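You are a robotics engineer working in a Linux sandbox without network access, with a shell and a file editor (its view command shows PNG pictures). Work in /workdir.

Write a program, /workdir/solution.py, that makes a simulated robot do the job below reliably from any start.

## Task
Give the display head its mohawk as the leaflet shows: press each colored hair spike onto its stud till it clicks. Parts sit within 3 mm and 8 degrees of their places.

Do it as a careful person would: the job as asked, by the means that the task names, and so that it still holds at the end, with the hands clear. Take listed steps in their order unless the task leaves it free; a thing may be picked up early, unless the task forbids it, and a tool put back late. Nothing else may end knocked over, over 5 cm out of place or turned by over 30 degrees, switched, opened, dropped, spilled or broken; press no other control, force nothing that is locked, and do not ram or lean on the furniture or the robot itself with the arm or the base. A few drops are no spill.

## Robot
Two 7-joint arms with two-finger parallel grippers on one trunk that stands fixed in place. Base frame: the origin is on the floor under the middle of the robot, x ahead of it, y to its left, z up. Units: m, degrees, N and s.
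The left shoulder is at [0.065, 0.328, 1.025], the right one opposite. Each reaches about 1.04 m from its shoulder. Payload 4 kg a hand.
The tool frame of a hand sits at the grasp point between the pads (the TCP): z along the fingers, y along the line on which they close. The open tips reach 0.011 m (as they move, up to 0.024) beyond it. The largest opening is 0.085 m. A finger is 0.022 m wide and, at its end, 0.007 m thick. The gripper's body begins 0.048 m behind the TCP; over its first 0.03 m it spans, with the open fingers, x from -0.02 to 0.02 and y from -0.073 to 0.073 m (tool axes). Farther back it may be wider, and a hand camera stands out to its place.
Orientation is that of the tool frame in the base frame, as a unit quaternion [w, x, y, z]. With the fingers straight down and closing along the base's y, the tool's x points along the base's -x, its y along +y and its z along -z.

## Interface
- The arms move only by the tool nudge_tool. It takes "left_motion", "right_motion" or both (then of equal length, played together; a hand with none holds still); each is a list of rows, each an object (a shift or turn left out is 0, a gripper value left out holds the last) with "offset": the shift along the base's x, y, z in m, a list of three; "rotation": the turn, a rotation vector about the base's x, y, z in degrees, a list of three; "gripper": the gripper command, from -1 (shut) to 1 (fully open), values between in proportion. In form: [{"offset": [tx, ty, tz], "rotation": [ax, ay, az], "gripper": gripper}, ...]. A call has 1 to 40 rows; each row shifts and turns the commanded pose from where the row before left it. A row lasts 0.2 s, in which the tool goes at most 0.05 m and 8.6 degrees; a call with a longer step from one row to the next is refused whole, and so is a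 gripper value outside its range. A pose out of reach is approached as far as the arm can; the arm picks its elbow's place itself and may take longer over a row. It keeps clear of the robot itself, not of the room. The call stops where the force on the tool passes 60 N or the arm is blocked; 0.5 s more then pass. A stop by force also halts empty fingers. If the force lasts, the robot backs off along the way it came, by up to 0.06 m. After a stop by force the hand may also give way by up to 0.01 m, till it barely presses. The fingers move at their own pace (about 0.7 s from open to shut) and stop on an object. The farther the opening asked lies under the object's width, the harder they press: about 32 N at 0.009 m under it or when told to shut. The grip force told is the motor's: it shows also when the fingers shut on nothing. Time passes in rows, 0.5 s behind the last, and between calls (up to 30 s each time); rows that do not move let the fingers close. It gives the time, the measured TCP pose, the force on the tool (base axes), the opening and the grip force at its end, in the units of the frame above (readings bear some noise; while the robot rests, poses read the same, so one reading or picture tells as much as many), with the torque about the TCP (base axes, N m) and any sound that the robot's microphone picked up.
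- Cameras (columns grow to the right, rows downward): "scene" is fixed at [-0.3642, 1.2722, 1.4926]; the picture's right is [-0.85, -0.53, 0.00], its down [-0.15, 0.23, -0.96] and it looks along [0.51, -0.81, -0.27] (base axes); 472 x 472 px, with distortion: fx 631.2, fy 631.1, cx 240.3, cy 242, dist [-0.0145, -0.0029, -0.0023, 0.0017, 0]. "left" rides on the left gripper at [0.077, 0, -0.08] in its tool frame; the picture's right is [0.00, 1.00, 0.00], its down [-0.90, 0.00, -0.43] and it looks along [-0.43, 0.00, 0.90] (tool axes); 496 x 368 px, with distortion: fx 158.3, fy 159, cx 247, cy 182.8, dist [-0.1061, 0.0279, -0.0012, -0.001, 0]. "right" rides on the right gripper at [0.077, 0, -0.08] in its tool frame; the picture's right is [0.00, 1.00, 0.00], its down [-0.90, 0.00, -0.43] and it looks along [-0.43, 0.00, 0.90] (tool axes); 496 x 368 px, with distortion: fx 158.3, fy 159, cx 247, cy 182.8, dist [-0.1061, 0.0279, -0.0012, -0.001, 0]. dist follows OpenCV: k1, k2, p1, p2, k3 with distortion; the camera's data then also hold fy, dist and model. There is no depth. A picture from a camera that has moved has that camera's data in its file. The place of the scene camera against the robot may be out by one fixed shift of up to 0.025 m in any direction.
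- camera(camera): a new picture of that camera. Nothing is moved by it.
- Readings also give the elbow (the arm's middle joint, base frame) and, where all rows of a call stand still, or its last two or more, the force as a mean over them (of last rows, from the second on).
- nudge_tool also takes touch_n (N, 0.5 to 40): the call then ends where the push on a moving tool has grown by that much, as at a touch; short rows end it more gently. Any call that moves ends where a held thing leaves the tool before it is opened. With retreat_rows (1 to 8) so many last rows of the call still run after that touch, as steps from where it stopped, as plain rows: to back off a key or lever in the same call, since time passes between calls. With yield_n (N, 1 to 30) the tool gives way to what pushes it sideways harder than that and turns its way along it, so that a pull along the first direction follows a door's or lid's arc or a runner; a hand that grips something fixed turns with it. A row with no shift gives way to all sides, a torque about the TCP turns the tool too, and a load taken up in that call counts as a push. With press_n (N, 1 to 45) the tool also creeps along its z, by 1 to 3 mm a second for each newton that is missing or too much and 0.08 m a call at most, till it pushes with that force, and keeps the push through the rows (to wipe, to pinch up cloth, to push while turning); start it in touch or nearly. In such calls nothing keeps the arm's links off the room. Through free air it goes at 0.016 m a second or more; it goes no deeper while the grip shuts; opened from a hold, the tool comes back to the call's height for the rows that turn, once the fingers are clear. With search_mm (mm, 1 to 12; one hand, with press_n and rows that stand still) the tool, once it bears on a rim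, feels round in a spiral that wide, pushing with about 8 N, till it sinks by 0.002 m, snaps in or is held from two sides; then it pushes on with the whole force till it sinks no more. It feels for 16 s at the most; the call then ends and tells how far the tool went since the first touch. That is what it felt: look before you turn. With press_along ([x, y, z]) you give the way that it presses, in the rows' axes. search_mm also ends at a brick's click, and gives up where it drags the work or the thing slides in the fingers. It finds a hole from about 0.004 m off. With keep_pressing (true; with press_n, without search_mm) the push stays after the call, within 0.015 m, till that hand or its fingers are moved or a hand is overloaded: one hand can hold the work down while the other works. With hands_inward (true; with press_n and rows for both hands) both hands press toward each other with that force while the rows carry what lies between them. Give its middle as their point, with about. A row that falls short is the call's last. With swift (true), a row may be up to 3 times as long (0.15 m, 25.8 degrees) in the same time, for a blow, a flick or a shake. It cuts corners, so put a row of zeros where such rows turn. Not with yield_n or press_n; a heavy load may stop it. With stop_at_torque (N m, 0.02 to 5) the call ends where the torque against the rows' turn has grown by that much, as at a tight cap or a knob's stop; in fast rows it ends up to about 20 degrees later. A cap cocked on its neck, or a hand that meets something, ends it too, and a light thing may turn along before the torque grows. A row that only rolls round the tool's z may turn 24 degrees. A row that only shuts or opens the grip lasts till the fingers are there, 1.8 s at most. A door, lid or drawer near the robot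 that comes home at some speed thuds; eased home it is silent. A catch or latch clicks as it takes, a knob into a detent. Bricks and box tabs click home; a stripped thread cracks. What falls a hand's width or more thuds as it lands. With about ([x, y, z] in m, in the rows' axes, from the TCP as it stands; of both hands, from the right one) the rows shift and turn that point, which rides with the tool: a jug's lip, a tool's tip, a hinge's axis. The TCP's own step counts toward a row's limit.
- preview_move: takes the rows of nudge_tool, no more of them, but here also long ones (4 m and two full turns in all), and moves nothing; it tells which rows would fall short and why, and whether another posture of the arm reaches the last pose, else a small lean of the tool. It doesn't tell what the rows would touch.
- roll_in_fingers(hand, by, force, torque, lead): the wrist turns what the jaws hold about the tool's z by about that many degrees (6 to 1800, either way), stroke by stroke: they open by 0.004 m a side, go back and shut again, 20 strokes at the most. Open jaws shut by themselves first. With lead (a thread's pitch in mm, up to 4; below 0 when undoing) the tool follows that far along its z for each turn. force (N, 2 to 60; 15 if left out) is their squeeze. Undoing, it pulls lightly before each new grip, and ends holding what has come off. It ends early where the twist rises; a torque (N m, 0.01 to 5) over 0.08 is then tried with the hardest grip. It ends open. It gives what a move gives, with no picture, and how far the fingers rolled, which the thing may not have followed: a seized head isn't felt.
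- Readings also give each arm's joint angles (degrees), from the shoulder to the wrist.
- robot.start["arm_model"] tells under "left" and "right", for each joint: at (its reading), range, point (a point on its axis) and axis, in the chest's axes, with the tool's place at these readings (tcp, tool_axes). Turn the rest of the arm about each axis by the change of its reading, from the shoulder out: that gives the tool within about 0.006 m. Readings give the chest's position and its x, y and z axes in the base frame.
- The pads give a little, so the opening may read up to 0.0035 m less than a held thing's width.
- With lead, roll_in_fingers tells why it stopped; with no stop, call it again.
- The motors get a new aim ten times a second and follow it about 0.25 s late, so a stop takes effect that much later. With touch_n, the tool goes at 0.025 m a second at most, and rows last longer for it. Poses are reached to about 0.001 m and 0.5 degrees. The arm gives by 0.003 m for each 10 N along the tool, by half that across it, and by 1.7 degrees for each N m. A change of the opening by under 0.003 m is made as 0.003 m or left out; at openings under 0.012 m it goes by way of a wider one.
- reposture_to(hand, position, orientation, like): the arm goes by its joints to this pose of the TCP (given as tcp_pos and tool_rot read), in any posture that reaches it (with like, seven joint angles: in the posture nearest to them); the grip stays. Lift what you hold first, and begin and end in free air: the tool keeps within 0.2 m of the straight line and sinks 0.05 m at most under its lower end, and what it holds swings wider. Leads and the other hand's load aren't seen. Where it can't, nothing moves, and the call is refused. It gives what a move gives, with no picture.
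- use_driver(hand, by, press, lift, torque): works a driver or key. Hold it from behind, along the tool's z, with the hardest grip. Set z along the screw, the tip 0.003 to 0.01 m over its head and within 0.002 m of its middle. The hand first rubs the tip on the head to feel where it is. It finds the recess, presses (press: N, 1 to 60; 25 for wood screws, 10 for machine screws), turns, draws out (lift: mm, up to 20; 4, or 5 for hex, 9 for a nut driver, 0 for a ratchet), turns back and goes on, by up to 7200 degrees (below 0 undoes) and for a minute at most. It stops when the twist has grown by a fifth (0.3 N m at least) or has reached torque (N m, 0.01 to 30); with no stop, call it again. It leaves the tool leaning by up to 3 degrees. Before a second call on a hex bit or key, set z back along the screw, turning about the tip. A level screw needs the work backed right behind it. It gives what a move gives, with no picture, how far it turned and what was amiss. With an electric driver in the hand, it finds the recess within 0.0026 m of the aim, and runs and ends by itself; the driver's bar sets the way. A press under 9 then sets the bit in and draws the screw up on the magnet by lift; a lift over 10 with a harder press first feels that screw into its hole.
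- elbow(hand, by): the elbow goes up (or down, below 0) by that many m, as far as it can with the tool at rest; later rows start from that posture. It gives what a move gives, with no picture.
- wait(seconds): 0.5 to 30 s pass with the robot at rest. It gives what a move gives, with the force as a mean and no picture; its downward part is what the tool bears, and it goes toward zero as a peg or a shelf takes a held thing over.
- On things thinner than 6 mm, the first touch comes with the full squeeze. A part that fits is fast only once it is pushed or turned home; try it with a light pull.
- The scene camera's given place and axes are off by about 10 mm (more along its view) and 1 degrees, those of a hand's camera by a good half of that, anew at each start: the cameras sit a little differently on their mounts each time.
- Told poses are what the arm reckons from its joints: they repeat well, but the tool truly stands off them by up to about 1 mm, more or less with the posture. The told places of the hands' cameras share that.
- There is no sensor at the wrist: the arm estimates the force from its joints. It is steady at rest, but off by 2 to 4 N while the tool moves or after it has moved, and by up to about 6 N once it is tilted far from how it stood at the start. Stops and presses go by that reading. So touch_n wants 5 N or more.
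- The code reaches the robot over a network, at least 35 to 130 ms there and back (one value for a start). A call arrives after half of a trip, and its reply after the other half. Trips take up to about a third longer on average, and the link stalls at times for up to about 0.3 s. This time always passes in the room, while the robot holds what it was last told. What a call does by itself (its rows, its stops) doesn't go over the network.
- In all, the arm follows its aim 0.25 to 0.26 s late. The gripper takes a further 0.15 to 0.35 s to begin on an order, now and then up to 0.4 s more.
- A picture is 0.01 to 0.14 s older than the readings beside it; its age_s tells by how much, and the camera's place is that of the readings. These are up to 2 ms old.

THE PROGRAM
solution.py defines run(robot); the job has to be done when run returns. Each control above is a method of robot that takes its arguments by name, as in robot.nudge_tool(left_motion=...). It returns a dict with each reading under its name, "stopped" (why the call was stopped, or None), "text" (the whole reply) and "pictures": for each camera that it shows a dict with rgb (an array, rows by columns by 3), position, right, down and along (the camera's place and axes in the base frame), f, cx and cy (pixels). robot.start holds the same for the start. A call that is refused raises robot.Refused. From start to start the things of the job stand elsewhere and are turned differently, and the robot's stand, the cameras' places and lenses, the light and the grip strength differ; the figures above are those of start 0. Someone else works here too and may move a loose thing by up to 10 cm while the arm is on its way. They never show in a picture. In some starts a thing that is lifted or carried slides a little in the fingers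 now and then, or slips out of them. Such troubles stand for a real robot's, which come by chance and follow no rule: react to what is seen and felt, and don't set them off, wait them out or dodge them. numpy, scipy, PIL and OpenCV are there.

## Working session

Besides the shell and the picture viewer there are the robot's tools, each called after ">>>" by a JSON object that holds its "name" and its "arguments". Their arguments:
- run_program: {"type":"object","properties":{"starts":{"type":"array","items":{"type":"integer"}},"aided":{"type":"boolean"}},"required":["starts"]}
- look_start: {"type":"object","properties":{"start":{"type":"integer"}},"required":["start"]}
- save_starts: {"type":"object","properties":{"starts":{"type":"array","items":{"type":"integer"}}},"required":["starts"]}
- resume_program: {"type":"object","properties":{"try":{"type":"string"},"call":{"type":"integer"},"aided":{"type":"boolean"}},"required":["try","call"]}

Start 0 reads:
time: 0.0
left_tcp_pos: [0.4188, 0.3483, 1.1439]
left_tool_rot: [0.002, -0.002, 1.0, 0.0]
left_ft_force: [0.2, 0.0, 0.2]
left_wrist_torque: [-0.01, 0.0, -0.01]
left_grip_width: 0.0851
left_gripper_force: 0.1
left_joint angles: [115.7, -32.0, 77.3, 83.8, 32.0, 101.7, 146.6]
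left_elbow: [0.1638, 0.5208, 1.385]
right_tcp_pos: [0.37, -0.0697, 1.1328]
right_tool_rot: [0.0, 0.001, 1.0, 0.0]
right_ft_force: [0.0, 0.0, 0.0]
right_wrist_torque: [0.0, 0.0, 0.0]
right_grip_width: 0.0851
right_gripper_force: 0.0
right_joint angles: [38.7, 12.5, -1.5, 76.3, 0.3, 91.2, 139.7]
right_elbow: [0.1341, -0.2769, 1.4361]
chest position: [0.0, -0.0002, 1.0248]
chest axes: [[1.0, -0.0003, 0.0], [0.0003, 1.0, 0.0], [0.0, 0.0, 1.0]]
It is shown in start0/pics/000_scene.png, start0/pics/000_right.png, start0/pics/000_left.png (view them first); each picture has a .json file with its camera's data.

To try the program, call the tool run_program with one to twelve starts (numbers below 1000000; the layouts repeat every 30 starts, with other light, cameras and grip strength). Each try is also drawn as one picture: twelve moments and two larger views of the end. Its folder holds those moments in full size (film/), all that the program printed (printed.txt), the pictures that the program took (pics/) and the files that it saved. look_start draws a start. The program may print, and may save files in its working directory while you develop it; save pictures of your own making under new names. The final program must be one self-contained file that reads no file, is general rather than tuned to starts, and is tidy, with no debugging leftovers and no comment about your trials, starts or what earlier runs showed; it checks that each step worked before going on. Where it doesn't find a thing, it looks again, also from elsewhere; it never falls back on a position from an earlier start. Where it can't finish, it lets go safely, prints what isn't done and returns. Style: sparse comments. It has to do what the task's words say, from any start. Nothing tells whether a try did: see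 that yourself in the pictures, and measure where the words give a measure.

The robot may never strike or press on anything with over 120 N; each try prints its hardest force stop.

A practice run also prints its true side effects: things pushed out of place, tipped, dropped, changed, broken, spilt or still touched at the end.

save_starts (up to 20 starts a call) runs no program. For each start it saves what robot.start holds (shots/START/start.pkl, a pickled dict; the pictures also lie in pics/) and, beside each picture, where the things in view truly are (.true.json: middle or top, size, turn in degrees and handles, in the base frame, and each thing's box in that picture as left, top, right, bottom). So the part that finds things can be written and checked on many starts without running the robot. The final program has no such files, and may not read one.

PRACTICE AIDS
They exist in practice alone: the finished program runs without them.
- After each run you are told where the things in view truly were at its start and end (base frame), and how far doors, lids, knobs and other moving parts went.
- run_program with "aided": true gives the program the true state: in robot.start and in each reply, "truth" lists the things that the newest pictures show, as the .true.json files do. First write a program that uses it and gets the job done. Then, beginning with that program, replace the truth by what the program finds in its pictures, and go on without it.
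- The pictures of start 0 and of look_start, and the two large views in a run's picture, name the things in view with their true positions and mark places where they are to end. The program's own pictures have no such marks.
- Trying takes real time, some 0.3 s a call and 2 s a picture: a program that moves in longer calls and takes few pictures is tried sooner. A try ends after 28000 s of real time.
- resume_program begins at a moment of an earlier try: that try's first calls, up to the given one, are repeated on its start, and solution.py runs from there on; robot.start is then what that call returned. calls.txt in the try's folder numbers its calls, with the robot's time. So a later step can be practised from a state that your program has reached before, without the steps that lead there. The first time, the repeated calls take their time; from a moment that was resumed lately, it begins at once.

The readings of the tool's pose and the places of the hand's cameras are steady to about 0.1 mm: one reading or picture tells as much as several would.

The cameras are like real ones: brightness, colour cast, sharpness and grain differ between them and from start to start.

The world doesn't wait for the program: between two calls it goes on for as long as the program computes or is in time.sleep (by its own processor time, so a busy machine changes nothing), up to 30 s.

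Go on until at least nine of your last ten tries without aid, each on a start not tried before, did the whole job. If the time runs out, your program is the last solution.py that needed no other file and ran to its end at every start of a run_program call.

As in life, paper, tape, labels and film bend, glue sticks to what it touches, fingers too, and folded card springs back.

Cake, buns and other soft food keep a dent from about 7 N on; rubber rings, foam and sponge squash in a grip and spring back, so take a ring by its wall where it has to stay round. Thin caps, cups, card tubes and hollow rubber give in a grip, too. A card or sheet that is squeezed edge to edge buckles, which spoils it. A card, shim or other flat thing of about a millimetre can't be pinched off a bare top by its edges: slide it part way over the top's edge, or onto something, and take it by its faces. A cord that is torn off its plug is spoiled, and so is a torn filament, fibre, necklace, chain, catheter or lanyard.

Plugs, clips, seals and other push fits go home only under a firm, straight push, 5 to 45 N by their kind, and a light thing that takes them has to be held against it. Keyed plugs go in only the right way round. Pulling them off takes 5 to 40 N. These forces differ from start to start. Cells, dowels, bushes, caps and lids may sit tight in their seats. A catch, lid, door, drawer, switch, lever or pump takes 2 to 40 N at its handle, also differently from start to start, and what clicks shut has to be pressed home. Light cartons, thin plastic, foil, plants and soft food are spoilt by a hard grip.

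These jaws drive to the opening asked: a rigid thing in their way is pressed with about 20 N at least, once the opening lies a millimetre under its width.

```bash
cd /workdir; ls -laR . | head -50; for f in start0/pics/*.json; do echo $f; cat $f; echo; done; nproc; free -g; python3 -V; pip list 2>/dev/null
```

```text
.:
total 16
drwxr-xr-x  4 agent agent 4096 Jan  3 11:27 .
drwxr-xr-x 22 root  root  4096 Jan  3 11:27 ..
drwxr-xr-x  2 agent agent 4096 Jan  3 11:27 pics
drwxr-xr-x  3 agent agent 4096 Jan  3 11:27 start0

./pics:
total 8
drwxr-xr-x 2 agent agent 4096 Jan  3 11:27 .
drwxr-xr-x 4 agent agent 4096 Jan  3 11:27 ..

./start0:
total 12
drwxr-xr-x 3 agent agent 4096 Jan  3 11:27 .
drwxr-xr-x 4 agent agent 4096 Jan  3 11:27 ..
drwxr-xr-x 2 agent agent 4096 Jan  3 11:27 pics

./start0/pics:
total 912
drwxr-xr-x 2 agent agent   4096 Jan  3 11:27 .
drwxr-xr-x 3 agent agent   4096 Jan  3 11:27 ..
-rw-r--r-- 1 agent agent    272 Jan  1  1970 000_left.json
-rw-r--r-- 1 agent agent 265444 Jan  1  1970 000_left.png
-rw-r--r-- 1 agent agent    275 Jan  1  1970 000_right.json
-rw-r--r-- 1 agent agent 268829 Jan  1  1970 000_right.png
-rw-r--r-- 1 agent agent    279 Jan  1  1970 000_scene.json
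-rw-r--r-- 1 agent agent 374926 Jan  1  1970 000_scene.png
start0/pics/000_left.json
{"position": [0.3412, 0.3484, 1.2237], "right": [-0.0032, 1.0, -0.0008], "down": [0.901, 0.0032, 0.4337], "along": [0.4337, 0.0007, -0.901], "f": 158.3, "cx": 247.0, "cy": 182.8, "fy": 159.0, "dist": [-0.1061, 0.0279, -0.0012, -0.001, 0], "model": "radial", "age_s": 0.04}
start0/pics/000_right.json
{"position": [0.292, -0.0714, 1.2131], "right": [0.0014, 1.0, 0.0002], "down": [0.9028, -0.0014, 0.4302], "along": [0.4302, -0.0005, -0.9028], "f": 158.3, "cx": 247.0, "cy": 182.8, "fy": 159.0, "dist": [-0.1061, 0.0279, -0.0012, -0.001, 0], "model": "radial", "age_s": 0.035}
start0/pics/000_scene.json
{"position": [-0.3642, 1.2722, 1.4926], "right": [-0.8477, -0.5305, 0.0], "down": [-0.1458, 0.2329, -0.9615], "along": [0.5101, -0.815, -0.2748], "f": 631.2, "cx": 240.3, "cy": 242.0, "fy": 631.1, "dist": [-0.0145, -0.0029, -0.0023, 0.0017, 0], "model": "radial", "age_s": 0.086}
2
               total        used        free      shared  buff/cache   available
Mem:               3           0           3           0           0           3
Swap:              0           0           0
Python 3.13.15
```

View /workdir/start0/pics/000_scene.png

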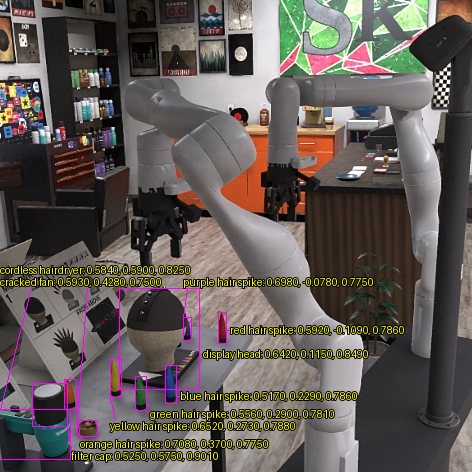

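View /workdir/start0/pics/000_right.png

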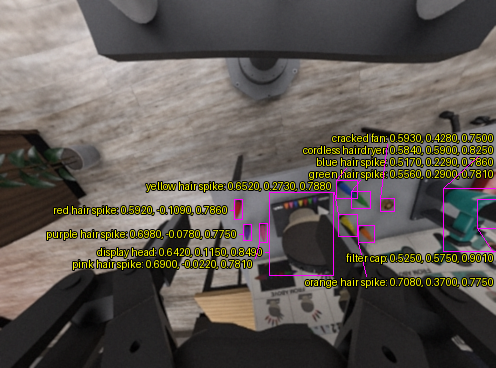

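View /workdir/start0/pics/000_left.png

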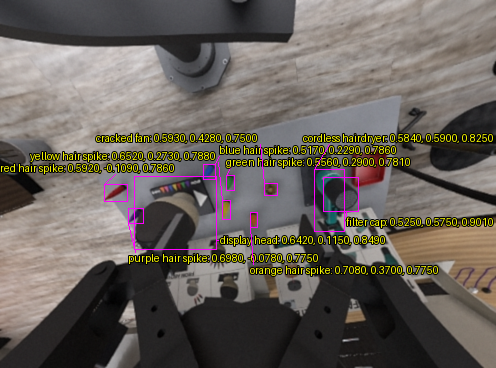

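>>> {"name": "save_starts", "arguments": {"starts": [0,1,2,3,4,5,6,7,8,9,10,11,12,13,14,15,16,17,18,19]}}

```text
shots/0: start.pkl, pics/000_scene.true.json, pics/000_right.true.json, pics/000_left.true.json
shots/1: start.pkl, pics/000_scene.true.json, pics/000_right.true.json, pics/000_left.true.json
shots/2: start.pkl, pics/000_scene.true.json, pics/000_right.true.json, pics/000_left.true.json
shots/3: start.pkl, pics/000_scene.true.json, pics/000_right.true.json, pics/000_left.true.json
shots/4: start.pkl, pics/000_scene.true.json, pics/000_right.true.json, pics/000_left.true.json
shots/5: start.pkl, pics/000_scene.true.json, pics/000_right.true.json, pics/000_left.true.json
shots/6: start.pkl, pics/000_scene.true.json, pics/000_right.true.json, pics/000_left.true.json
shots/7: start.pkl, pics/000_scene.true.json, pics/000_right.true.json, pics/000_left.true.json
shots/8: start.pkl, pics/000_scene.true.json, pics/000_right.true.json, pics/000_left.true.json
shots/9: start.pkl, pics/000_scene.true.json, pics/000_right.true.json, pics/000_left.true.json
shots/10: start.pkl, pics/000_scene.true.json, pics/000_right.true.json, pics/000_left.true.json
shots/11: start.pkl, pics/000_scene.true.json, pics/000_right.true.json, pics/000_left.true.json
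shots/12: start.pkl, pics/000_scene.true.json, pics/000_right.true.json, pics/000_left.true.json
shots/13: start.pkl, pics/000_scene.true.json, pics/000_right.true.json, pics/000_left.true.json
shots/14: start.pkl, pics/000_scene.true.json, pics/000_right.true.json, pics/000_left.true.json
shots/15: start.pkl, pics/000_scene.true.json, pics/000_right.true.json, pics/000_left.true.json
shots/16: start.pkl, pics/000_scene.true.json, pics/000_right.true.json, pics/000_left.true.json
shots/17: start.pkl, pics/000_scene.true.json, pics/000_right.true.json, pics/000_left.true.json
shots/18: start.pkl, pics/000_scene.true.json, pics/000_right.true.json, pics/000_left.true.json
shots/19: start.pkl, pics/000_scene.true.json, pics/000_right.true.json, pics/000_left.true.json
```

>>> {"name": "look_start", "arguments": {"start": 1}}

```text
time: 0.0
left_tcp_pos: [0.4556, 0.0593, 1.1654]
left_tool_rot: [0.001, 0.0, 1.0, 0.0]
left_ft_force: [0.1, -0.1, 0.2]
left_wrist_torque: [0.03, -0.01, 0.06]
left_grip_width: 0.0851
left_gripper_force: 0.0
left_joint angles: [27.3, 24.8, -13.3, 53.5, 5.7, 102.2, 141.8]
left_elbow: [0.2178, 0.255, 1.4078]
right_tcp_pos: [0.383, -0.2553, 1.1445]
right_tool_rot: [0.001, 0.001, 1.0, -0.001]
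right_ft_force: [0.1, 0.0, -0.4]
right_wrist_torque: [0.0, 0.01, 0.02]
right_grip_width: 0.0851
right_gripper_force: 0.0
right_joint angles: [-51.2, 24.1, -95.8, 84.6, 24.4, 97.3, 138.0]
right_elbow: [0.154, -0.467, 1.411]
chest position: [-0.0003, 0.0001, 1.025]
chest axes: [[1.0, -0.0002, 0.0], [0.0002, 1.0, 0.0], [0.0, 0.0, 1.0]]
pictures: runs/002_start1/pics/000_scene.png, runs/002_start1/pics/000_right.png, runs/002_start1/pics/000_left.png
```

```bash
cd /workdir; cat shots/0/pics/000_scene.true.json; echo; cat shots/0/pics/000_right.true.json; echo; ls -R shots/0 runs; python3 -c "
import pickle
s=pickle.load(open('shots/0/start.pkl','rb'))
for k,v in s.items():
    if k=='pictures':
        for c,p in v.items(): print(c,{a:(b if a!='rgb' else b.shape) for a,b in p.items()})
    else: print(k,repr(v))
import numpy,scipy,cv2,PIL
print(numpy.__version__,scipy.__version__,cv2.__version__,PIL.__version__)
"; python3 -c "import matplotlib"; python3 -c "import torch"; python3 -c "import mujoco"; which gcc g++
```

```text
{"time_s": 0.0, "things": [{"name": "display head", "centre": [0.642, 0.115, 0.849], "size": [0.2, 0.15, 0.218], "yaw": -76.0, "tilt": 0, "foot_top_z": [0.74, 0.958], "box": [119, 288, 199, 389]}, {"name": "purple hair spike", "centre": [0.698, -0.078, 0.775], "size": [0.024, 0.024, 0.07], "yaw": -52.0, "tilt": 0, "foot_top_z": [0.74, 0.81], "box": [183, 317, 191, 340]}, {"name": "green hair spike", "centre": [0.556, 0.29, 0.781], "size": [0.024, 0.024, 0.082], "yaw": -64.0, "tilt": 0, "foot_top_z": [0.74, 0.822], "box": [135, 376, 146, 410]}, {"name": "red hair spike", "centre": [0.592, -0.109, 0.786], "size": [0.024, 0.024, 0.092], "yaw": -52.0, "tilt": 0, "foot_top_z": [0.74, 0.832], "box": [218, 312, 226, 343]}, {"name": "yellow hair spike", "centre":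 [0.652, 0.273, 0.788], "size": [0.024, 0.024, 0.096], "yaw": -80.0, "tilt": 0, "foot_top_z": [0.74, 0.836], "box": [110, 358, 121, 397]}, {"name": "blue hair spike", "centre": [0.517, 0.229, 0.786], "size": [0.024, 0.024, 0.092], "yaw": -97.0, "tilt": 0, "foot_top_z": [0.74, 0.832], "box": [165, 365, 176, 403]}, {"name": "pink hair spike", "centre": [0.69, -0.022, 0.781], "size": [0.024, 0.024, 0.082], "yaw": -63.0, "tilt": 0, "foot_top_z": [0.74, 0.822]}, {"name": "orange hair spike", "centre": [0.708, 0.37, 0.775], "size": [0.024, 0.024, 0.07], "yaw": -81.0, "tilt": 0, "foot_top_z": [0.74, 0.81], "box": [64, 379, 76, 409]}, {"name": "filter cap", "centre": [0.525, 0.575, 0.901], "size": [0.058, 0.058, 0.058], "yaw": -76.0, "tilt": 0, "foot_top_z": [0.872, 0.93], "box": [32, 383, 67, 426]}, {"name": "cordless hairdryer", "centre": [0.584, 0.59, 0.825], "size": [0.066, 0.189, 0.147], "yaw": -76.0, "tilt": 0, "foot_top_z": [0.751, 0.899], "box": [-2, 409, 70, 459]}, {"name": "cracked fan", "centre": [0.593, 0.428, 0.75], "size": [0.041, 0.041, 0.02], "yaw": -76.0, "tilt": 0, "foot_top_z": [0.74, 0.76], "box": [77, 420, 97, 436]}]}
{"time_s": 0.0, "things": [{"name": "display head", "centre": [0.642, 0.115, 0.849], "size": [0.2, 0.15, 0.218], "yaw": -76.0, "tilt": 0, "foot_top_z": [0.74, 0.958], "box": [269, 192, 333, 275]}, {"name": "purple hair spike", "centre": [0.698, -0.078, 0.775], "size": [0.024, 0.024, 0.07], "yaw": -52.0, "tilt": 0, "foot_top_z": [0.74, 0.81], "box": [243, 224, 251, 240]}, {"name": "green hair spike", "centre": [0.556, 0.29, 0.781], "size": [0.024, 0.024, 0.082], "yaw": -64.0, "tilt": 0, "foot_top_z": [0.74, 0.822], "box": [351, 191, 370, 208]}, {"name": "red hair spike", "centre": [0.592, -0.109, 0.786], "size": [0.024, 0.024, 0.092], "yaw": -52.0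, "tilt": 0, "foot_top_z": [0.74, 0.832], "box": [234, 199, 242, 219]}, {"name": "yellow hair spike", "centre": [0.652, 0.273, 0.788], "size": [0.024, 0.024, 0.096], "yaw": -80.0, "tilt": 0, "foot_top_z": [0.74, 0.836], "box": [338, 214, 357, 236]}, {"name": "blue hair spike", "centre": [0.517, 0.229, 0.786], "size": [0.024, 0.024, 0.092], "yaw": -97.0, "tilt": 0, "foot_top_z": [0.74, 0.832], "box": [336, 180, 357, 198]}, {"name": "pink hair spike", "centre": [0.69, -0.022, 0.781], "size": [0.024, 0.024, 0.082], "yaw": -63.0, "tilt": 0, "foot_top_z": [0.74, 0.822], "box": [259, 223, 267, 242]}, {"name": "orange hair spike", "centre": [0.708, 0.37, 0.775], "size": [0.024, 0.024, 0.07], "yaw": -81.0, "tilt": 0, "foot_top_z": [0.74, 0.81], "box": [358, 225, 374, 242]}, {"name": "filter cap", "centre": [0.525, 0.575, 0.901], "size": [0.058, 0.058, 0.058], "yaw": -76.0, "tilt": 0, "foot_top_z": [0.872, 0.93], "box": [477, 199, 510, 228]}, {"name": "cordless hairdryer", "centre": [0.584, 0.59, 0.825], "size": [0.066, 0.189, 0.147], "yaw": -76.0, "tilt": 0, "foot_top_z": [0.751, 0.899], "box": [443, 188, 513, 251]}, {"name": "cracked fan", "centre": [0.593, 0.428, 0.75], "size": [0.041, 0.041, 0.02], "yaw": -76.0, "tilt": 0, "foot_top_z": [0.74, 0.76], "box": [380, 198, 394, 211]}]}
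runs:
002_start1

runs/002_start1:
pics

runs/002_start1/pics:
000_left.json
000_left.png
000_right.json
000_right.png
000_scene.json
000_scene.png

shots/0:
pics
start.pkl

shots/0/pics:
000_left.json
000_left.png
000_left.true.json
000_right.json
000_right.png
000_right.true.json
000_scene.json
000_scene.png
000_scene.true.json
stopped None
text 'time: 0.0\nleft_tcp_pos: [0.4188, 0.3483, 1.1439]\nleft_tool_rot: [0.002, -0.002, 1.0, 0.0]\nleft_ft_force: [0.2, 0.0, 0.2]\nleft_wrist_torque: [-0.01, 0.0, -0.01]\nleft_grip_width: 0.0851\nleft_gripper_force: 0.1\nleft_joint angles: [115.7, -32.0, 77.3, 83.8, 32.0, 101.7, 146.6]\nleft_elbow: [0.1638, 0.5208, 1.385]\nright_tcp_pos: [0.37, -0.0697, 1.1328]\nright_tool_rot: [0.0, 0.001, 1.0, 0.0]\nright_ft_force: [0.0, 0.0, 0.0]\nright_wrist_torque: [0.0, 0.0, 0.0]\nright_grip_width: 0.0851\nright_gripper_force: 0.0\nright_joint angles: [38.7, 12.5, -1.5, 76.3, 0.3, 91.2, 139.7]\nright_elbow: [0.1341, -0.2769, 1.4361]\nchest position: [0.0, -0.0002, 1.0248]\nchest axes: [[1.0, -0.0003, 0.0], [0.0003, 1.0, 0.0], [0.0, 0.0, 1.0]]'
time 0.0
left_tcp_pos [0.4188, 0.3483, 1.1439]
left_tool_rot [0.002, -0.002, 1.0, 0.0]
left_ft_force [0.2, 0.0, 0.2]
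left_wrist_torque [-0.01, 0.0, -0.01]
left_grip_width 0.0851
left_gripper_force 0.1
left_joint angles [115.7, -32.0, 77.3, 83.8, 32.0, 101.7, 146.6]
left_elbow [0.1638, 0.5208, 1.385]
right_tcp_pos [0.37, -0.0697, 1.1328]
right_tool_rot [0.0, 0.001, 1.0, 0.0]
right_ft_force [0.0, 0.0, 0.0]
right_wrist_torque [0.0, 0.0, 0.0]
right_grip_width 0.0851
right_gripper_force 0.0
right_joint angles [38.7, 12.5, -1.5, 76.3, 0.3, 91.2, 139.7]
right_elbow [0.1341, -0.2769, 1.4361]
chest position [0.0, -0.0002, 1.0248]
chest axes [[1.0, -0.0003, 0.0], [0.0003, 1.0, 0.0], [0.0, 0.0, 1.0]]
scene {'position': array([-0.3642,  1.2722,  1.4926]), 'right': array([-0.8477, -0.5305,  0.    ]), 'down': array([-0.1458,  0.2329, -0.9615]), 'along': array([ 0.5101, -0.815 , -0.2748]), 'f': 631.2, 'cx': 240.3, 'cy': 242.0, 'fy': 631.1, 'dist': array([-0.0145, -0.0029, -0.0023,  0.0017,  0.    ]), 'model': 'radial', 'age_s': 0.086, 'rgb': (472, 472, 3)}
right {'position': array([ 0.292 , -0.0714,  1.2131]), 'right': array([1.4e-03, 1.0e+00, 2.0e-04]), 'down': array([ 0.9028, -0.0014,  0.4302]), 'along': array([ 4.302e-01, -5.000e-04, -9.028e-01]), 'f': 158.3, 'cx': 247.0, 'cy': 182.8, 'fy': 159.0, 'dist': array([-0.1061,  0.0279, -0.0012, -0.001 ,  0.    ]), 'model': 'radial', 'age_s': 0.035, 'rgb': (368, 496, 3)}
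left {'position': array([0.3412, 0.3484, 1.2237]), 'right': array([-3.2e-03,  1.0e+00, -8.0e-04]), 'down': array([0.901 , 0.0032, 0.4337]), 'along': array([ 4.337e-01,  7.000e-04, -9.010e-01]), 'f': 158.3, 'cx': 247.0, 'cy': 182.8, 'fy': 159.0, 'dist': array([-0.1061,  0.0279, -0.0012, -0.001 ,  0.    ]), 'model': 'radial', 'age_s': 0.04, 'rgb': (368, 496, 3)}
arm_model {'left': {'at': [115.73, -31.97, 77.35, 83.79, 31.99, 101.74, 146.6], 'range': [[-175.0, 175.0], [-126.0, 126.0], [-175.0, 175.0], [2.0, 145.0], [-175.0, 175.0], [-117.0, 117.0], [-175.0, 175.0]], 'point': [[0.06, 0.33, -0.1284], [0.0648, 0.3277, 0.0], [0.119, 0.4253, 0.1785], [0.1638, 0.5215, 0.3602], [0.3308, 0.4056, 0.4067], [0.4174, 0.3487, 0.4286], [0.418, 0.3484, 0.2611]], 'axis': [[0.0, 0.0, -1.0], [0.9008, -0.4342, 0.0], [0.2299, 0.477, 0.8483], [0.5567, 0.6505, -0.5167], [0.8184, -0.536, 0.2071], [0.5476, 0.8368, 0.0018], [0.004, -0.0005, -1.0]], 'slides': [False, False, False, False, False, False, False], 'tcp': [0.4186, 0.3484, 0.1191], 'tool_axes': [[-1.0, -0.0035, -0.004], [-0.0035, 1.0, -0.0005], [0.004, -0.0005, -1.0]]}, 'right': {'at': [38.7, 12.49, -1.54, 76.33, 0.32, 91.19, 139.74], 'range': [[-175.0, 175.0], [-126.0, 126.0], [-175.0, 175.0], [2.0, 145.0], [-175.0, 175.0], [-117.0, 117.0], [-175.0, 175.0]], 'point': [[0.06, -0.33, -0.1284], [0.0634, -0.3342, 0.0], [0.1029, -0.3107, 0.2054], [0.1342, -0.2774, 0.4108], [0.2893, -0.138, 0.4152], [0.3701, -0.0695, 0.4174], [0.3699, -0.0694, 0.25]], 'axis': [[0.0, 0.0, 1.0], [-0.6253, 0.7804, 0.0], [-0.1688, -0.1352, -0.9763], [-0.6455, 0.7637, 0.0058], [-0.7636, -0.6453, -0.0208], [-0.6454, 0.7638, 0.0003], [0.0002, -0.0002, 1.0]], 'slides': [False, False, False, False, False, False, False], 'tcp': [0.3699, -0.0694, 0.1079], 'tool_axes': [[-1.0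, 0.001, 0.0002], [0.001, 1.0, 0.0002], [-0.0002, 0.0002, -1.0]]}}
2.3.5 1.16.1 4.12.0 12.3.0Traceback (most recent call last):
  File "<string>", line 1, in <module>
    import matplotlib
ModuleNotFoundError: No module named 'matplotlib'
Traceback (most recent call last):
  File "<string>", line 1, in <module>
    import torch
ModuleNotFoundError: No module named 'torch'
which: no gcc in (/usr/local/sbin:/usr/local/bin:/usr/sbin:/usr/bin:/sbin:/bin)
which: no g++ in (/usr/local/sbin:/usr/local/bin:/usr/sbin:/usr/bin:/sbin:/bin)
```

View /workdir/runs/002_start1/pics/000_scene.png

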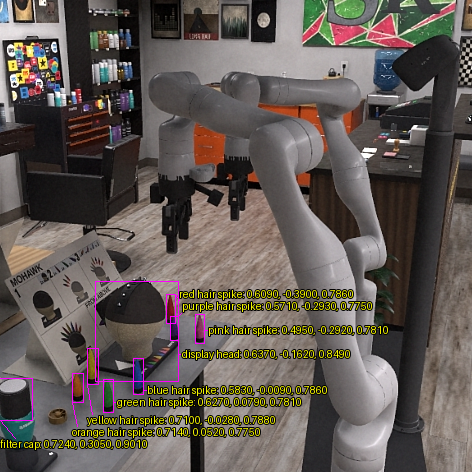

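>>> {"name": "save_starts", "arguments": {"starts": [20,21,22,23,24,25,26,27,28,29,30,31,60]}}

```text
shots/20: start.pkl, pics/000_scene.true.json, pics/000_right.true.json, pics/000_left.true.json
shots/21: start.pkl, pics/000_scene.true.json, pics/000_right.true.json, pics/000_left.true.json
shots/22: start.pkl, pics/000_scene.true.json, pics/000_right.true.json, pics/000_left.true.json
shots/23: start.pkl, pics/000_scene.true.json, pics/000_right.true.json, pics/000_left.true.json
shots/24: start.pkl, pics/000_scene.true.json, pics/000_right.true.json, pics/000_left.true.json
shots/25: start.pkl, pics/000_scene.true.json, pics/000_right.true.json, pics/000_left.true.json
shots/26: start.pkl, pics/000_scene.true.json, pics/000_right.true.json, pics/000_left.true.json
shots/27: start.pkl, pics/000_scene.true.json, pics/000_right.true.json, pics/000_left.true.json
shots/28: start.pkl, pics/000_scene.true.json, pics/000_right.true.json, pics/000_left.true.json
shots/29: start.pkl, pics/000_scene.true.json, pics/000_right.true.json, pics/000_left.true.json
shots/30: start.pkl, pics/000_scene.true.json, pics/000_right.true.json, pics/000_left.true.json
shots/31: start.pkl, pics/000_scene.true.json, pics/000_right.true.json, pics/000_left.true.json
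shots/60: start.pkl, pics/000_scene.true.json, pics/000_right.true.json, pics/000_left.true.json
```

```bash
cd /workdir; mkdir -p tmp; cat > tab.py <<'E'
import pickle,json,glob,numpy as np,cv2
for s in list(range(32))+[60]:
    T={}
    for f in glob.glob(f'shots/{s}/pics/*.true.json'):
        for t in json.load(open(f))['things']: T[t['name']]=t
    if not T: continue
    st=pickle.load(open(f'shots/{s}/start.pkl','rb'))
    h=T['display head']
    print(s,'head',h['centre'],h['size'],h['yaw'],h['foot_top_z'],'L',st['left_tcp_pos'],'R',st['right_tcp_pos'],'scene',st['pictures']['scene']['position'],st['pictures']['scene']['rgb'].shape,st['pictures']['left']['f'],st['pictures']['left']['rgb'].shape)
    a=np.radians(h['yaw']);R=np.array([[np.cos(a),np.sin(a)],[-np.sin(a),np.cos(a)]])
    print('    ',' '.join(f"{n.split()[0]}:{np.round(R@(np.array(t['centre'][:2])-h['centre'][:2])*1000).astype(int).tolist()}h{int(t['size'][2]*1000)}" for n,t in sorted(T.items()) if n!='display head'))
E
python3 tab.py
python3 -c "
import pickle,cv2,numpy as np
ims=[]
for s in [0,1,2,3]:
    st=pickle.load(open(f'shots/{s}/start.pkl','rb'))
    im=st['pictures']['scene']['rgb'][230:472,0:260]
    ims.append(cv2.resize(im,None,fx=3,fy=3,interpolation=cv2.INTER_CUBIC))
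cv2.imwrite('tmp/a.png',np.vstack([np.hstack(ims[:2]),np.hstack(ims[2:])])[:,:,::-1])
"
```

```text
0 head [0.642, 0.115, 0.849] [0.2, 0.15, 0.218] -76.0 [0.74, 0.958] L [0.4188, 0.3483, 1.1439] R [0.37, -0.0697, 1.1328] scene [-0.3642  1.2722  1.4926] (472, 472, 3) 158.3 (368, 496, 3)
     blue:[-141, -94]h92 cordless:[-475, 59]h147 cracked:[-316, 28]h20 filter:[-475, -2]h58 green:[-191, -41]h82 orange:[-231, 126]h70 pink:[145, 13]h82 purple:[201, 8]h70 red:[205, -103]h92 yellow:[-151, 48]h96
1 head [0.637, -0.162, 0.849] [0.2, 0.15, 0.218] -101.0 [0.74, 0.958] L [0.4556, 0.0593, 1.1654] R [0.383, -0.2553, 1.1445] scene [0.1204 1.2754 1.591 ] (472, 472, 3) 158.3 (368, 496, 3)
     blue:[-140, -82]h92 filter:[-475, -4]h58 green:[-235, -56]h82 orange:[-225, 35]h70 pink:[155, -115]h82 purple:[141, -40]h70 red:[229, 16]h92 yellow:[-145, 46]h96
2 head [0.658, 0.12, 0.849] [0.2, 0.15, 0.218] -76.0 [0.74, 0.958] L [0.3751, 0.2658, 1.1772] R [0.469, -0.5726, 1.0911] scene [-0.4955  0.2326  1.6943] (472, 472, 3) 158.3 (368, 496, 3)
     blue:[-193, -65]h92 filter:[-476, 2]h58 green:[-132, -83]h82 orange:[-225, 21]h70 pink:[159, -47]h82 purple:[157, 36]h70 red:[233, 7]h92 yellow:[-157, 29]h96
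3 head [0.656, 0.094, 0.849] [0.2, 0.15, 0.218] -78.0 [0.74, 0.958] L [0.4202, 0.344, 1.1749] R [0.4404, -0.1325, 1.1055] scene [-0.4429  1.2533  1.4567] (472, 472, 3) 158.3 (368, 496, 3)
     blue:[-165, -20]h92 cordless:[-475, 61]h147 filter:[-475, 0]h58 green:[-144, 108]h82 orange:[-211, 63]h70 pink:[131, -125]h82 purple:[148, -20]h70 red:[245, 8]h92 yellow:[-135, 33]h96
4 head [0.651, -0.07, 0.849] [0.2, 0.15, 0.218] -94.0 [0.74, 0.958] L [0.3619, 0.103, 1.1803] R [0.3984, -0.2299, 1.1718] scene [0.2495 0.8863 1.6314] (472, 472, 3) 158.3 (368, 496, 3)
     blue:[-94, -135]h92 green:[-228, -76]h82 orange:[-163, -20]h70 pink:[118, -117]h82 purple:[157, 112]h70 red:[211, 42]h92 yellow:[-146, 55]h96
5 head [0.653, -0.189, 0.849] [0.2, 0.15, 0.218] -103.0 [0.74, 0.958] L [0.5401, 0.0638, 1.1173] R [0.3926, -0.2396, 1.1148] scene [-2.1338  1.5665  2.3002] (472, 472, 3) 158.3 (368, 496, 3)
     blue:[-129, -120]h92 cordless:[-476, 60]h147 cracked:[-316, 29]h20 filter:[-475, -1]h58 green:[-231, -9]h82 orange:[-241, 83]h70 pink:[152, -45]h82 purple:[184, 13]h70 red:[220, 65]h92 yellow:[-164, 26]h96
6 head [0.641, -0.152, 0.849] [0.2, 0.15, 0.218] -99.0 [0.74, 0.958] L [0.4543, 0.0705, 1.0957] R [0.4262, -0.3378, 1.0936] scene [0.3797 0.8514 1.5848] (472, 472, 3) 158.3 (368, 496, 3)
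     blue:[-163, -68]h92 cracked:[-315, 27]h20 filter:[-475, -3]h58 green:[-120, -126]h82 orange:[-241, -63]h70 pink:[145, -44]h82 purple:[158, 23]h70 red:[231, -91]h92 yellow:[-164, 119]h96
7 head [0.665, 0.114, 0.849] [0.2, 0.15, 0.218] -77.0 [0.74, 0.958] L [0.4047, 0.3631, 1.1591] R [0.374, -0.0393, 1.1159] scene [0.0756 1.0028 1.6068] (472, 472, 3) 158.3 (368, 496, 3)
     blue:[-88, -107]h92 cordless:[-474, 61]h147 filter:[-474, 1]h58 green:[-239, -97]h82 orange:[-215, 71]h70 pink:[14, -126]h82 purple:[142, 69]h70 red:[215, 74]h92 yellow:[-189, -73]h96
8 head [0.669, 0.102, 0.849] [0.2, 0.15, 0.218] -78.0 [0.74, 0.958] L [0.3941, 0.2375, 1.1057] R [0.4527, -0.0789, 1.1042] scene [-0.1038  0.8947  1.3723] (472, 472, 3) 158.3 (368, 496, 3)
     blue:[-191, -75]h92 filter:[-475, -3]h58 green:[-146, -104]h82 orange:[-188, 133]h70 pink:[206, 1]h82 purple:[156, 138]h70 red:[214, -62]h92 yellow:[-153, 56]h96
9 head [0.664, 0.081, 0.849] [0.2, 0.15, 0.218] -80.0 [0.74, 0.958] L [0.382, 0.2557, 1.1614] R [0.45, -0.0917, 1.077] scene [-0.4129  0.3205  1.6182] (472, 472, 3) 158.3 (368, 496, 3)
     blue:[-178, -79]h92 filter:[-475, 5]h58 green:[-138, 88]h82 orange:[-210, 8]h70 pink:[137, -99]h82 purple:[169, 47]h70 red:[157, -10]h92 yellow:[-159, -3]h96
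10 head [0.654, 0.094, 0.849] [0.2, 0.15, 0.218] -77.0 [0.74, 0.958] L [0.4753, 0.2646, 1.0912] R [0.3702, -0.0635, 1.1751] scene [0.0183 0.1436 2.2808] (472, 472, 3) 158.3 (368, 496, 3)
     blue:[-27, -130]h92 cordless:[-475, 63]h147 cracked:[-315, 32]h20 filter:[-475, 3]h58 green:[-140, -84]h82 orange:[-161, -38]h70 pink:[152, -38]h82 purple:[140, 149]h70 red:[164, -121]h92 yellow:[-143, 23]h96
11 head [0.627, -0.209, 0.849] [0.2, 0.15, 0.218] -104.0 [0.74, 0.958] L [0.454, 0.0699, 1.1] R [0.429, -0.3349, 1.0953] scene [0.0811 0.8858 1.4435] (472, 472, 3) 158.3 (368, 496, 3)
     blue:[-153, -122]h92 cordless:[-475, 61]h147 cracked:[-316, 30]h20 filter:[-475, 0]h58 green:[-248, -5]h82 orange:[-197, 88]h70 pink:[75, -119]h82 purple:[163, 83]h70 red:[229, -93]h92 yellow:[-167, -10]h96
12 head [0.653, -0.022, 0.849] [0.2, 0.15, 0.218] -89.0 [0.74, 0.958] L [0.4111, 0.2058, 1.1141] R [0.4413, -0.129, 1.0848] scene [-1.0663  0.4932  1.5272] (472, 472, 3) 158.3 (368, 496, 3)
     blue:[-56, -121]h92 filter:[-475, 3]h58 green:[-258, 7]h82 orange:[-228, 98]h70 pink:[145, -62]h82 purple:[171, 12]h70 red:[201, -132]h92 yellow:[-162, 10]h96
13 head [0.66, 0.079, 0.849] [0.2, 0.15, 0.218] -79.0 [0.74, 0.958] L [0.4114, 0.2051, 1.1424] R [0.4439, -0.1201, 1.0841] scene [-1.4062  1.9099  1.7882] (472, 472, 3) 158.3 (368, 496, 3)
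     blue:[-166, 27]h92 filter:[-475, 0]h58 green:[-216, -9]h82 orange:[-252, 70]h70 pink:[193, 10]h82 purple:[152, -22]h70 red:[221, -98]h92 yellow:[-102, 118]h96
14 head [0.654, -0.047, 0.849] [0.2, 0.15, 0.218] -89.0 [0.74, 0.958] L [0.3533, 0.1283, 1.1575] R [0.3997, -0.2287, 1.1838] scene [0.1006 0.5621 1.3892] (472, 472, 3) 158.3 (368, 496, 3)
     blue:[-155, -92]h92 green:[-233, -34]h82 orange:[-200, 28]h70 pink:[208, -26]h82 purple:[153, 46]h70 red:[167, -131]h92 yellow:[-146, 17]h96
15 head [0.644, -0.2, 0.849] [0.2, 0.15, 0.218] -103.0 [0.74, 0.958] L [0.3651, 0.0909, 1.1366] R [0.3713, -0.2719, 1.1444] scene [-0.2161  2.1727  2.3269] (472, 472, 3) 158.3 (368, 496, 3)
     blue:[-179, -62]h92 green:[-213, -109]h82 orange:[-206, 39]h70 pink:[51, -129]h82 purple:[179, -30]h70 red:[199, -136]h92 yellow:[-151, 29]h96
16 head [0.652, -0.023, 0.849] [0.2, 0.15, 0.218] -88.0 [0.74, 0.958] L [0.3494, 0.1393, 1.1551] R [0.3496, -0.136, 1.1673] scene [-0.675   0.2579  1.3176] (472, 472, 3) 158.3 (368, 496, 3)
     blue:[-138, -38]h92 green:[-153, -101]h82 orange:[-199, -14]h70 pink:[171, -72]h82 purple:[167, 56]h70 red:[231, 31]h92 yellow:[-93, 112]h96
17 head [0.638, -0.112, 0.849] [0.2, 0.15, 0.218] -95.0 [0.74, 0.958] L [0.3625, 0.1007, 1.149] R [0.3291, -0.1824, 1.1851] scene [-0.3569  0.1366  2.2027] (472, 472, 3) 158.3 (368, 496, 3)
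     blue:[-55, -136]h92 green:[-159, -78]h82 orange:[-227, -2]h70 pink:[189, 9]h82 purple:[194, -56]h70 red:[242, 64]h92 yellow:[-155, 20]h96
18 head [0.656, -0.035, 0.849] [0.2, 0.15, 0.218] -88.0 [0.74, 0.958] L [0.4374, 0.1429, 1.1024] R [0.4388, -0.1376, 1.0951] scene [-1.2791  0.5384  2.1495] (472, 472, 3) 158.3 (368, 496, 3)
     blue:[-162, -108]h92 cracked:[-315, 32]h20 filter:[-475, 4]h58 green:[-246, -19]h82 orange:[-189, -41]h70 pink:[195, -71]h82 purple:[159, 12]h70 red:[129, -119]h92 yellow:[-157, 71]h96
19 head [0.662, -0.155, 0.849] [0.2, 0.15, 0.218] -100.0 [0.74, 0.958] L [0.3702, 0.0661, 1.1511] R [0.4131, -0.202, 1.1031] scene [0.0175 1.629  2.155 ] (472, 472, 3) 158.3 (368, 496, 3)
     blue:[-78, -130]h92 green:[-231, -130]h82 orange:[-113, 133]h70 pink:[67, -123]h82 purple:[152, -71]h70 red:[95, 127]h92 yellow:[-173, 98]h96
20 head [0.651, -0.178, 0.849] [0.2, 0.15, 0.218] -101.0 [0.74, 0.958] L [0.4557, 0.0615, 1.1372] R [0.4376, -0.3221, 1.0874] scene [-0.3972  1.6969  1.604 ] (472, 472, 3) 158.3 (368, 496, 3)
     blue:[-166, 66]h92 filter:[-475, -1]h58 green:[-217, 4]h82 orange:[-139, -9]h70 pink:[59, -131]h82 purple:[183, -36]h70 red:[201, -80]h92 yellow:[-163, 127]h96
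21 head [0.644, -0.077, 0.849] [0.2, 0.15, 0.218] -93.0 [0.74, 0.958] L [0.3633, 0.0977, 1.1641] R [0.4678, -0.2768, 1.0903] scene [-0.2054  1.0714  2.1637] (472, 472, 3) 158.3 (368, 496, 3)
     blue:[-148, -107]h92 green:[-205, 101]h82 orange:[-233, -66]h70 pink:[147, 10]h82 red:[120, -131]h92 yellow:[-157, 92]h96
22 head [0.657, -0.011, 0.849] [0.2, 0.15, 0.218] -87.0 [0.74, 0.958] L [0.5057, 0.3315, 1.0815] R [0.3564, -0.1179, 1.1751] scene [-2.2207  0.6646  1.5004] (472, 472, 3) 158.3 (368, 496, 3)
     blue:[-39, -112]h92 cordless:[-474, 65]h147 cracked:[-315, 33]h20 filter:[-474, 4]h58 green:[-246, -35]h82 orange:[-139, 7]h70 pink:[85, -108]h82 purple:[143, -21]h70 red:[208, 87]h92 yellow:[-168, 83]h96
23 head [0.662, 0.088, 0.849] [0.2, 0.15, 0.218] -80.0 [0.74, 0.958] L [0.4184, 0.3466, 1.1131] R [0.4679, -0.5752, 1.0948] scene [-1.3102  1.9841  1.9283] (472, 472, 3) 158.3 (368, 496, 3)
     blue:[-137, -61]h92 cordless:[-476, 59]h147 cracked:[-316, 27]h20 filter:[-476, -2]h58 green:[-242, -2]h82 orange:[-237, 69]h70 pink:[145, -109]h82 purple:[137, -2]h70 red:[220, 92]h92 yellow:[-165, 54]h96
24 head [0.654, 0.047, 0.849] [0.2, 0.15, 0.218] -82.0 [0.74, 0.958] L [0.3801, 0.2579, 1.1263] R [0.4362, -0.1449, 1.1165] scene [-0.7669  1.595   1.679 ] (472, 472, 3) 158.3 (368, 496, 3)
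     blue:[-92, -135]h92 filter:[-476, -1]h58 green:[-255, -21]h82 orange:[-202, 15]h70 pink:[159, -112]h82 purple:[151, 63]h70 red:[155, -3]h92 yellow:[-138, 7]h96
25 head [0.647, -0.146, 0.849] [0.2, 0.15, 0.218] -100.0 [0.74, 0.958] L [0.4467, 0.1088, 1.0814] R [0.3737, -0.2688, 1.1592] scene [-0.5021  0.4398  1.4593] (472, 472, 3) 158.3 (368, 496, 3)
     blue:[-135, -75]h92 cordless:[-476, 60]h147 cracked:[-316, 29]h20 filter:[-475, -1]h58 green:[-117, -130]h82 orange:[-212, 121]h70 pink:[81, -124]h82 purple:[166, 3]h70 red:[214, -57]h92 yellow:[-145, 41]h96
26 head [0.639, -0.138, 0.849] [0.2, 0.15, 0.218] -100.0 [0.74, 0.958] L [0.4517, 0.087, 1.1109] R [0.3689, -0.2743, 1.1396] scene [-0.2696  1.282   1.4611] (472, 472, 3) 158.3 (368, 496, 3)
     blue:[-106, -121]h92 filter:[-475, 3]h58 green:[-218, 9]h82 orange:[-231, 87]h70 pink:[168, -24]h82 purple:[163, 92]h70 red:[161, -133]h92 yellow:[-59, 127]h96
27 head [0.645, -0.107, 0.849] [0.2, 0.15, 0.218] -97.0 [0.74, 0.958] L [0.4427, 0.1256, 1.0956] R [0.3382, -0.1648, 1.172] scene [-0.3201  2.3748  1.6896] (472, 472, 3) 158.3 (368, 496, 3)
     blue:[-195, -63]h92 cracked:[-315, 33]h20 filter:[-475, 4]h58 green:[-154, -121]h82 orange:[-243, 30]h70 pink:[147, -10]h82 purple:[85, 112]h70 red:[185, 102]h92 yellow:[-155, -9]h96
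28 head [0.657, -0.15, 0.849] [0.2, 0.15, 0.218] -98.0 [0.74, 0.958] L [0.4558, 0.0604, 1.1286] R [0.3926, -0.2391, 1.1411] scene [0.2209 0.2633 2.2061] (472, 472, 3) 158.3 (368, 496, 3)
     blue:[-171, -22]h92 filter:[-475, 0]h58 green:[-154, 36]h82 orange:[-263, -14]h70 pink:[204, -35]h82 purple:[159, 18]h70 red:[230, 58]h92 yellow:[-194, -69]h96
29 head [0.655, 0.099, 0.849] [0.2, 0.15, 0.218] -79.0 [0.74, 0.958] L [0.3676, 0.278, 1.1629] R [0.3737, -0.0448, 1.1304] scene [-0.9157 -3.5717  1.4853] (472, 472, 3) 158.3 (368, 496, 3)
     blue:[-90, -126]h92 filter:[-475, -1]h58 green:[-202, -87]h82 orange:[-178, -35]h70 pink:[165, -71]h82 purple:[148, 54]h70 red:[143, -137]h92 yellow:[-160, 14]h96
30 head [0.642, 0.115, 0.849] [0.2, 0.15, 0.218] -76.0 [0.74, 0.958] L [0.388, 0.2465, 1.142] R [0.4507, -0.0899, 1.1017] scene [-0.6074  0.2096  1.4847] (472, 472, 3) 158.3 (368, 496, 3)
     blue:[-141, -94]h92 filter:[-475, -2]h58 green:[-191, -41]h82 orange:[-231, 126]h70 pink:[145, 13]h82 purple:[201, 8]h70 red:[205, -103]h92 yellow:[-151, 48]h96
31 head [0.637, -0.162, 0.849] [0.2, 0.15, 0.218] -101.0 [0.74, 0.958] L [0.3696, 0.0683, 1.176] R [0.3697, -0.2736, 1.1502] scene [-1.7677 -3.0753  1.329 ] (472, 472, 3) 158.3 (368, 496, 3)
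     blue:[-140, -82]h92 green:[-235, -56]h82 orange:[-225, 35]h70 pink:[155, -115]h82 purple:[141, -40]h70 red:[229, 16]h92 yellow:[-145, 46]h96
60 head [0.642, 0.115, 0.849] [0.2, 0.15, 0.218] -76.0 [0.74, 0.958] L [0.4579, 0.3585, 1.1205] R [0.4737, -0.5639, 1.0563] scene [0.0096 0.2911 2.2092] (472, 472, 3) 158.3 (368, 496, 3)
     blue:[-141, -94]h92 cordless:[-475, 59]h147 cracked:[-316, 28]h20 filter:[-475, -2]h58 green:[-191, -41]h82 orange:[-231, 126]h70 pink:[145, 13]h82 purple:[201, 8]h70 red:[205, -103]h92 yellow:[-151, 48]h96
```

View /workdir/tmp/a.png

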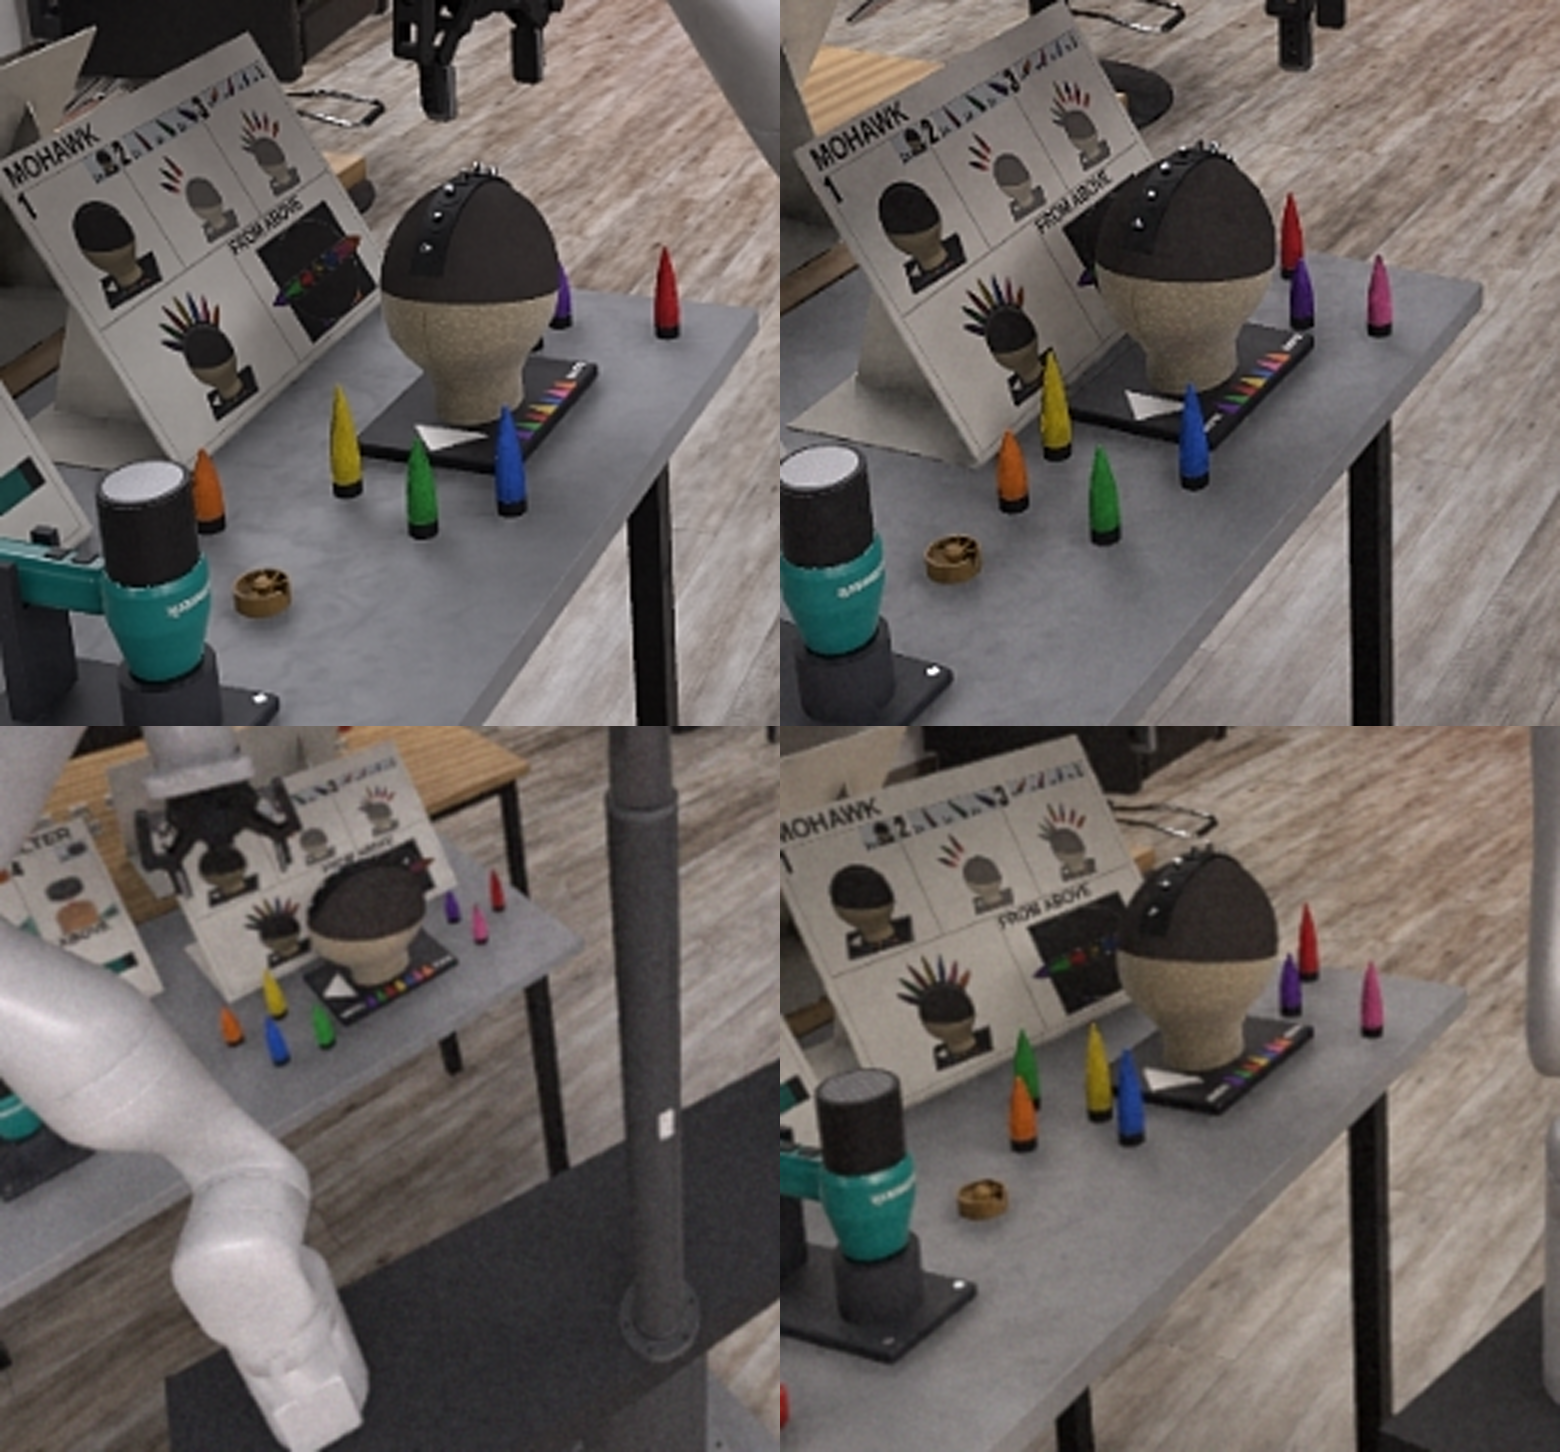

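```bash
cd /workdir; cat > solution.py <<'E'
import pickle
import numpy as np
from scipy.spatial.transform import Rotation as Rot

def quat(q): return Rot.from_quat([q[1],q[2],q[3],q[0]])
DOWN=Rot.from_matrix(np.diag([-1.,1,-1]))
class Bot:
    def __init__(s,robot):
        s.r=robot; s.st=robot.start; s.log=[]
    def pose(s,h): return np.array(s.st[h+'_tcp_pos']),quat(s.st[h+'_tool_rot'])
    def move(s,h,p,R,grip=None,step=0.04,**kw):
        p0,R0=s.pose(h)
        d=np.array(p)-p0; rv=np.degrees((R*R0.inv()).as_rotvec())
        n=int(max(1,np.ceil(np.linalg.norm(d)/step),np.ceil(np.linalg.norm(rv)/8)))
        rows=[dict(offset=(d/n).tolist(),rotation=(rv/n).tolist()) for i in range(n)]
        if grip is not None:
            for r in rows: r['gripper']=grip
        s.st=s.r.nudge_tool(**{h+'_motion':rows},**kw)
        p1,R1=s.pose(h)
        print(h,'err',np.round((p1-p)*1000,1),np.round(np.degrees((R1*R.inv()).as_rotvec()),2),s.st['stopped'],list(s.st.get('pictures',{})),s.st[h+'_joint angles'],s.st['time'])
        return s.st
    def snap(s,c):
        r=s.r.camera(camera=c); s.log.append((c,r)); return r

def run(robot):
    b=Bot(robot)
    T={t['name']:t for t in robot.start['truth']} if isinstance(robot.start['truth'],list) else robot.start['truth']
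    print(robot.start['truth'])
    h=T['display head']; c=np.array(h['centre']); c[2]=0.74
    H=Rot.from_euler('z',h['yaw']+90,degrees=True)
    W=lambda x,y,z:c+H.apply([x,y,z])
    def cam(hand,pos,pitch,yaw=0):
        R=H*Rot.from_euler('z',yaw,degrees=True)*Rot.from_euler('y',-pitch,degrees=True)*DOWN
        b.move(hand,pos-R.apply([0.077,0,-0.08]),R)
        r=b.snap(hand)
    r=b.move('left',[0.40,0.45,1.15],DOWN)
    print(r['text'])
    cam('right',W(-0.15,0,0.36),0)
    print(b.log[-1][1]['text'],b.log[-1][1].keys())
    cam('right',W(-0.04,0,0.36),0)
    cam('right',W(0.10,0,0.38),0)
    cam('right',W(0.12,0.08,0.32),20)
    cam('right',W(0.12,0.0,0.32),20)
    cam('right',W(0.12,-0.08,0.32),20)
    cam('right',W(0.10,0,0.38),0)
    cam('right',W(-0.2,0,0.36),0)
    cam('right',W(-0.2,0,0.17),10)
    cam('right',W(-0.2,0,0.3),40)
    pickle.dump(b.log,open('log.pkl','wb'))
E
```

```text
(no output)
```

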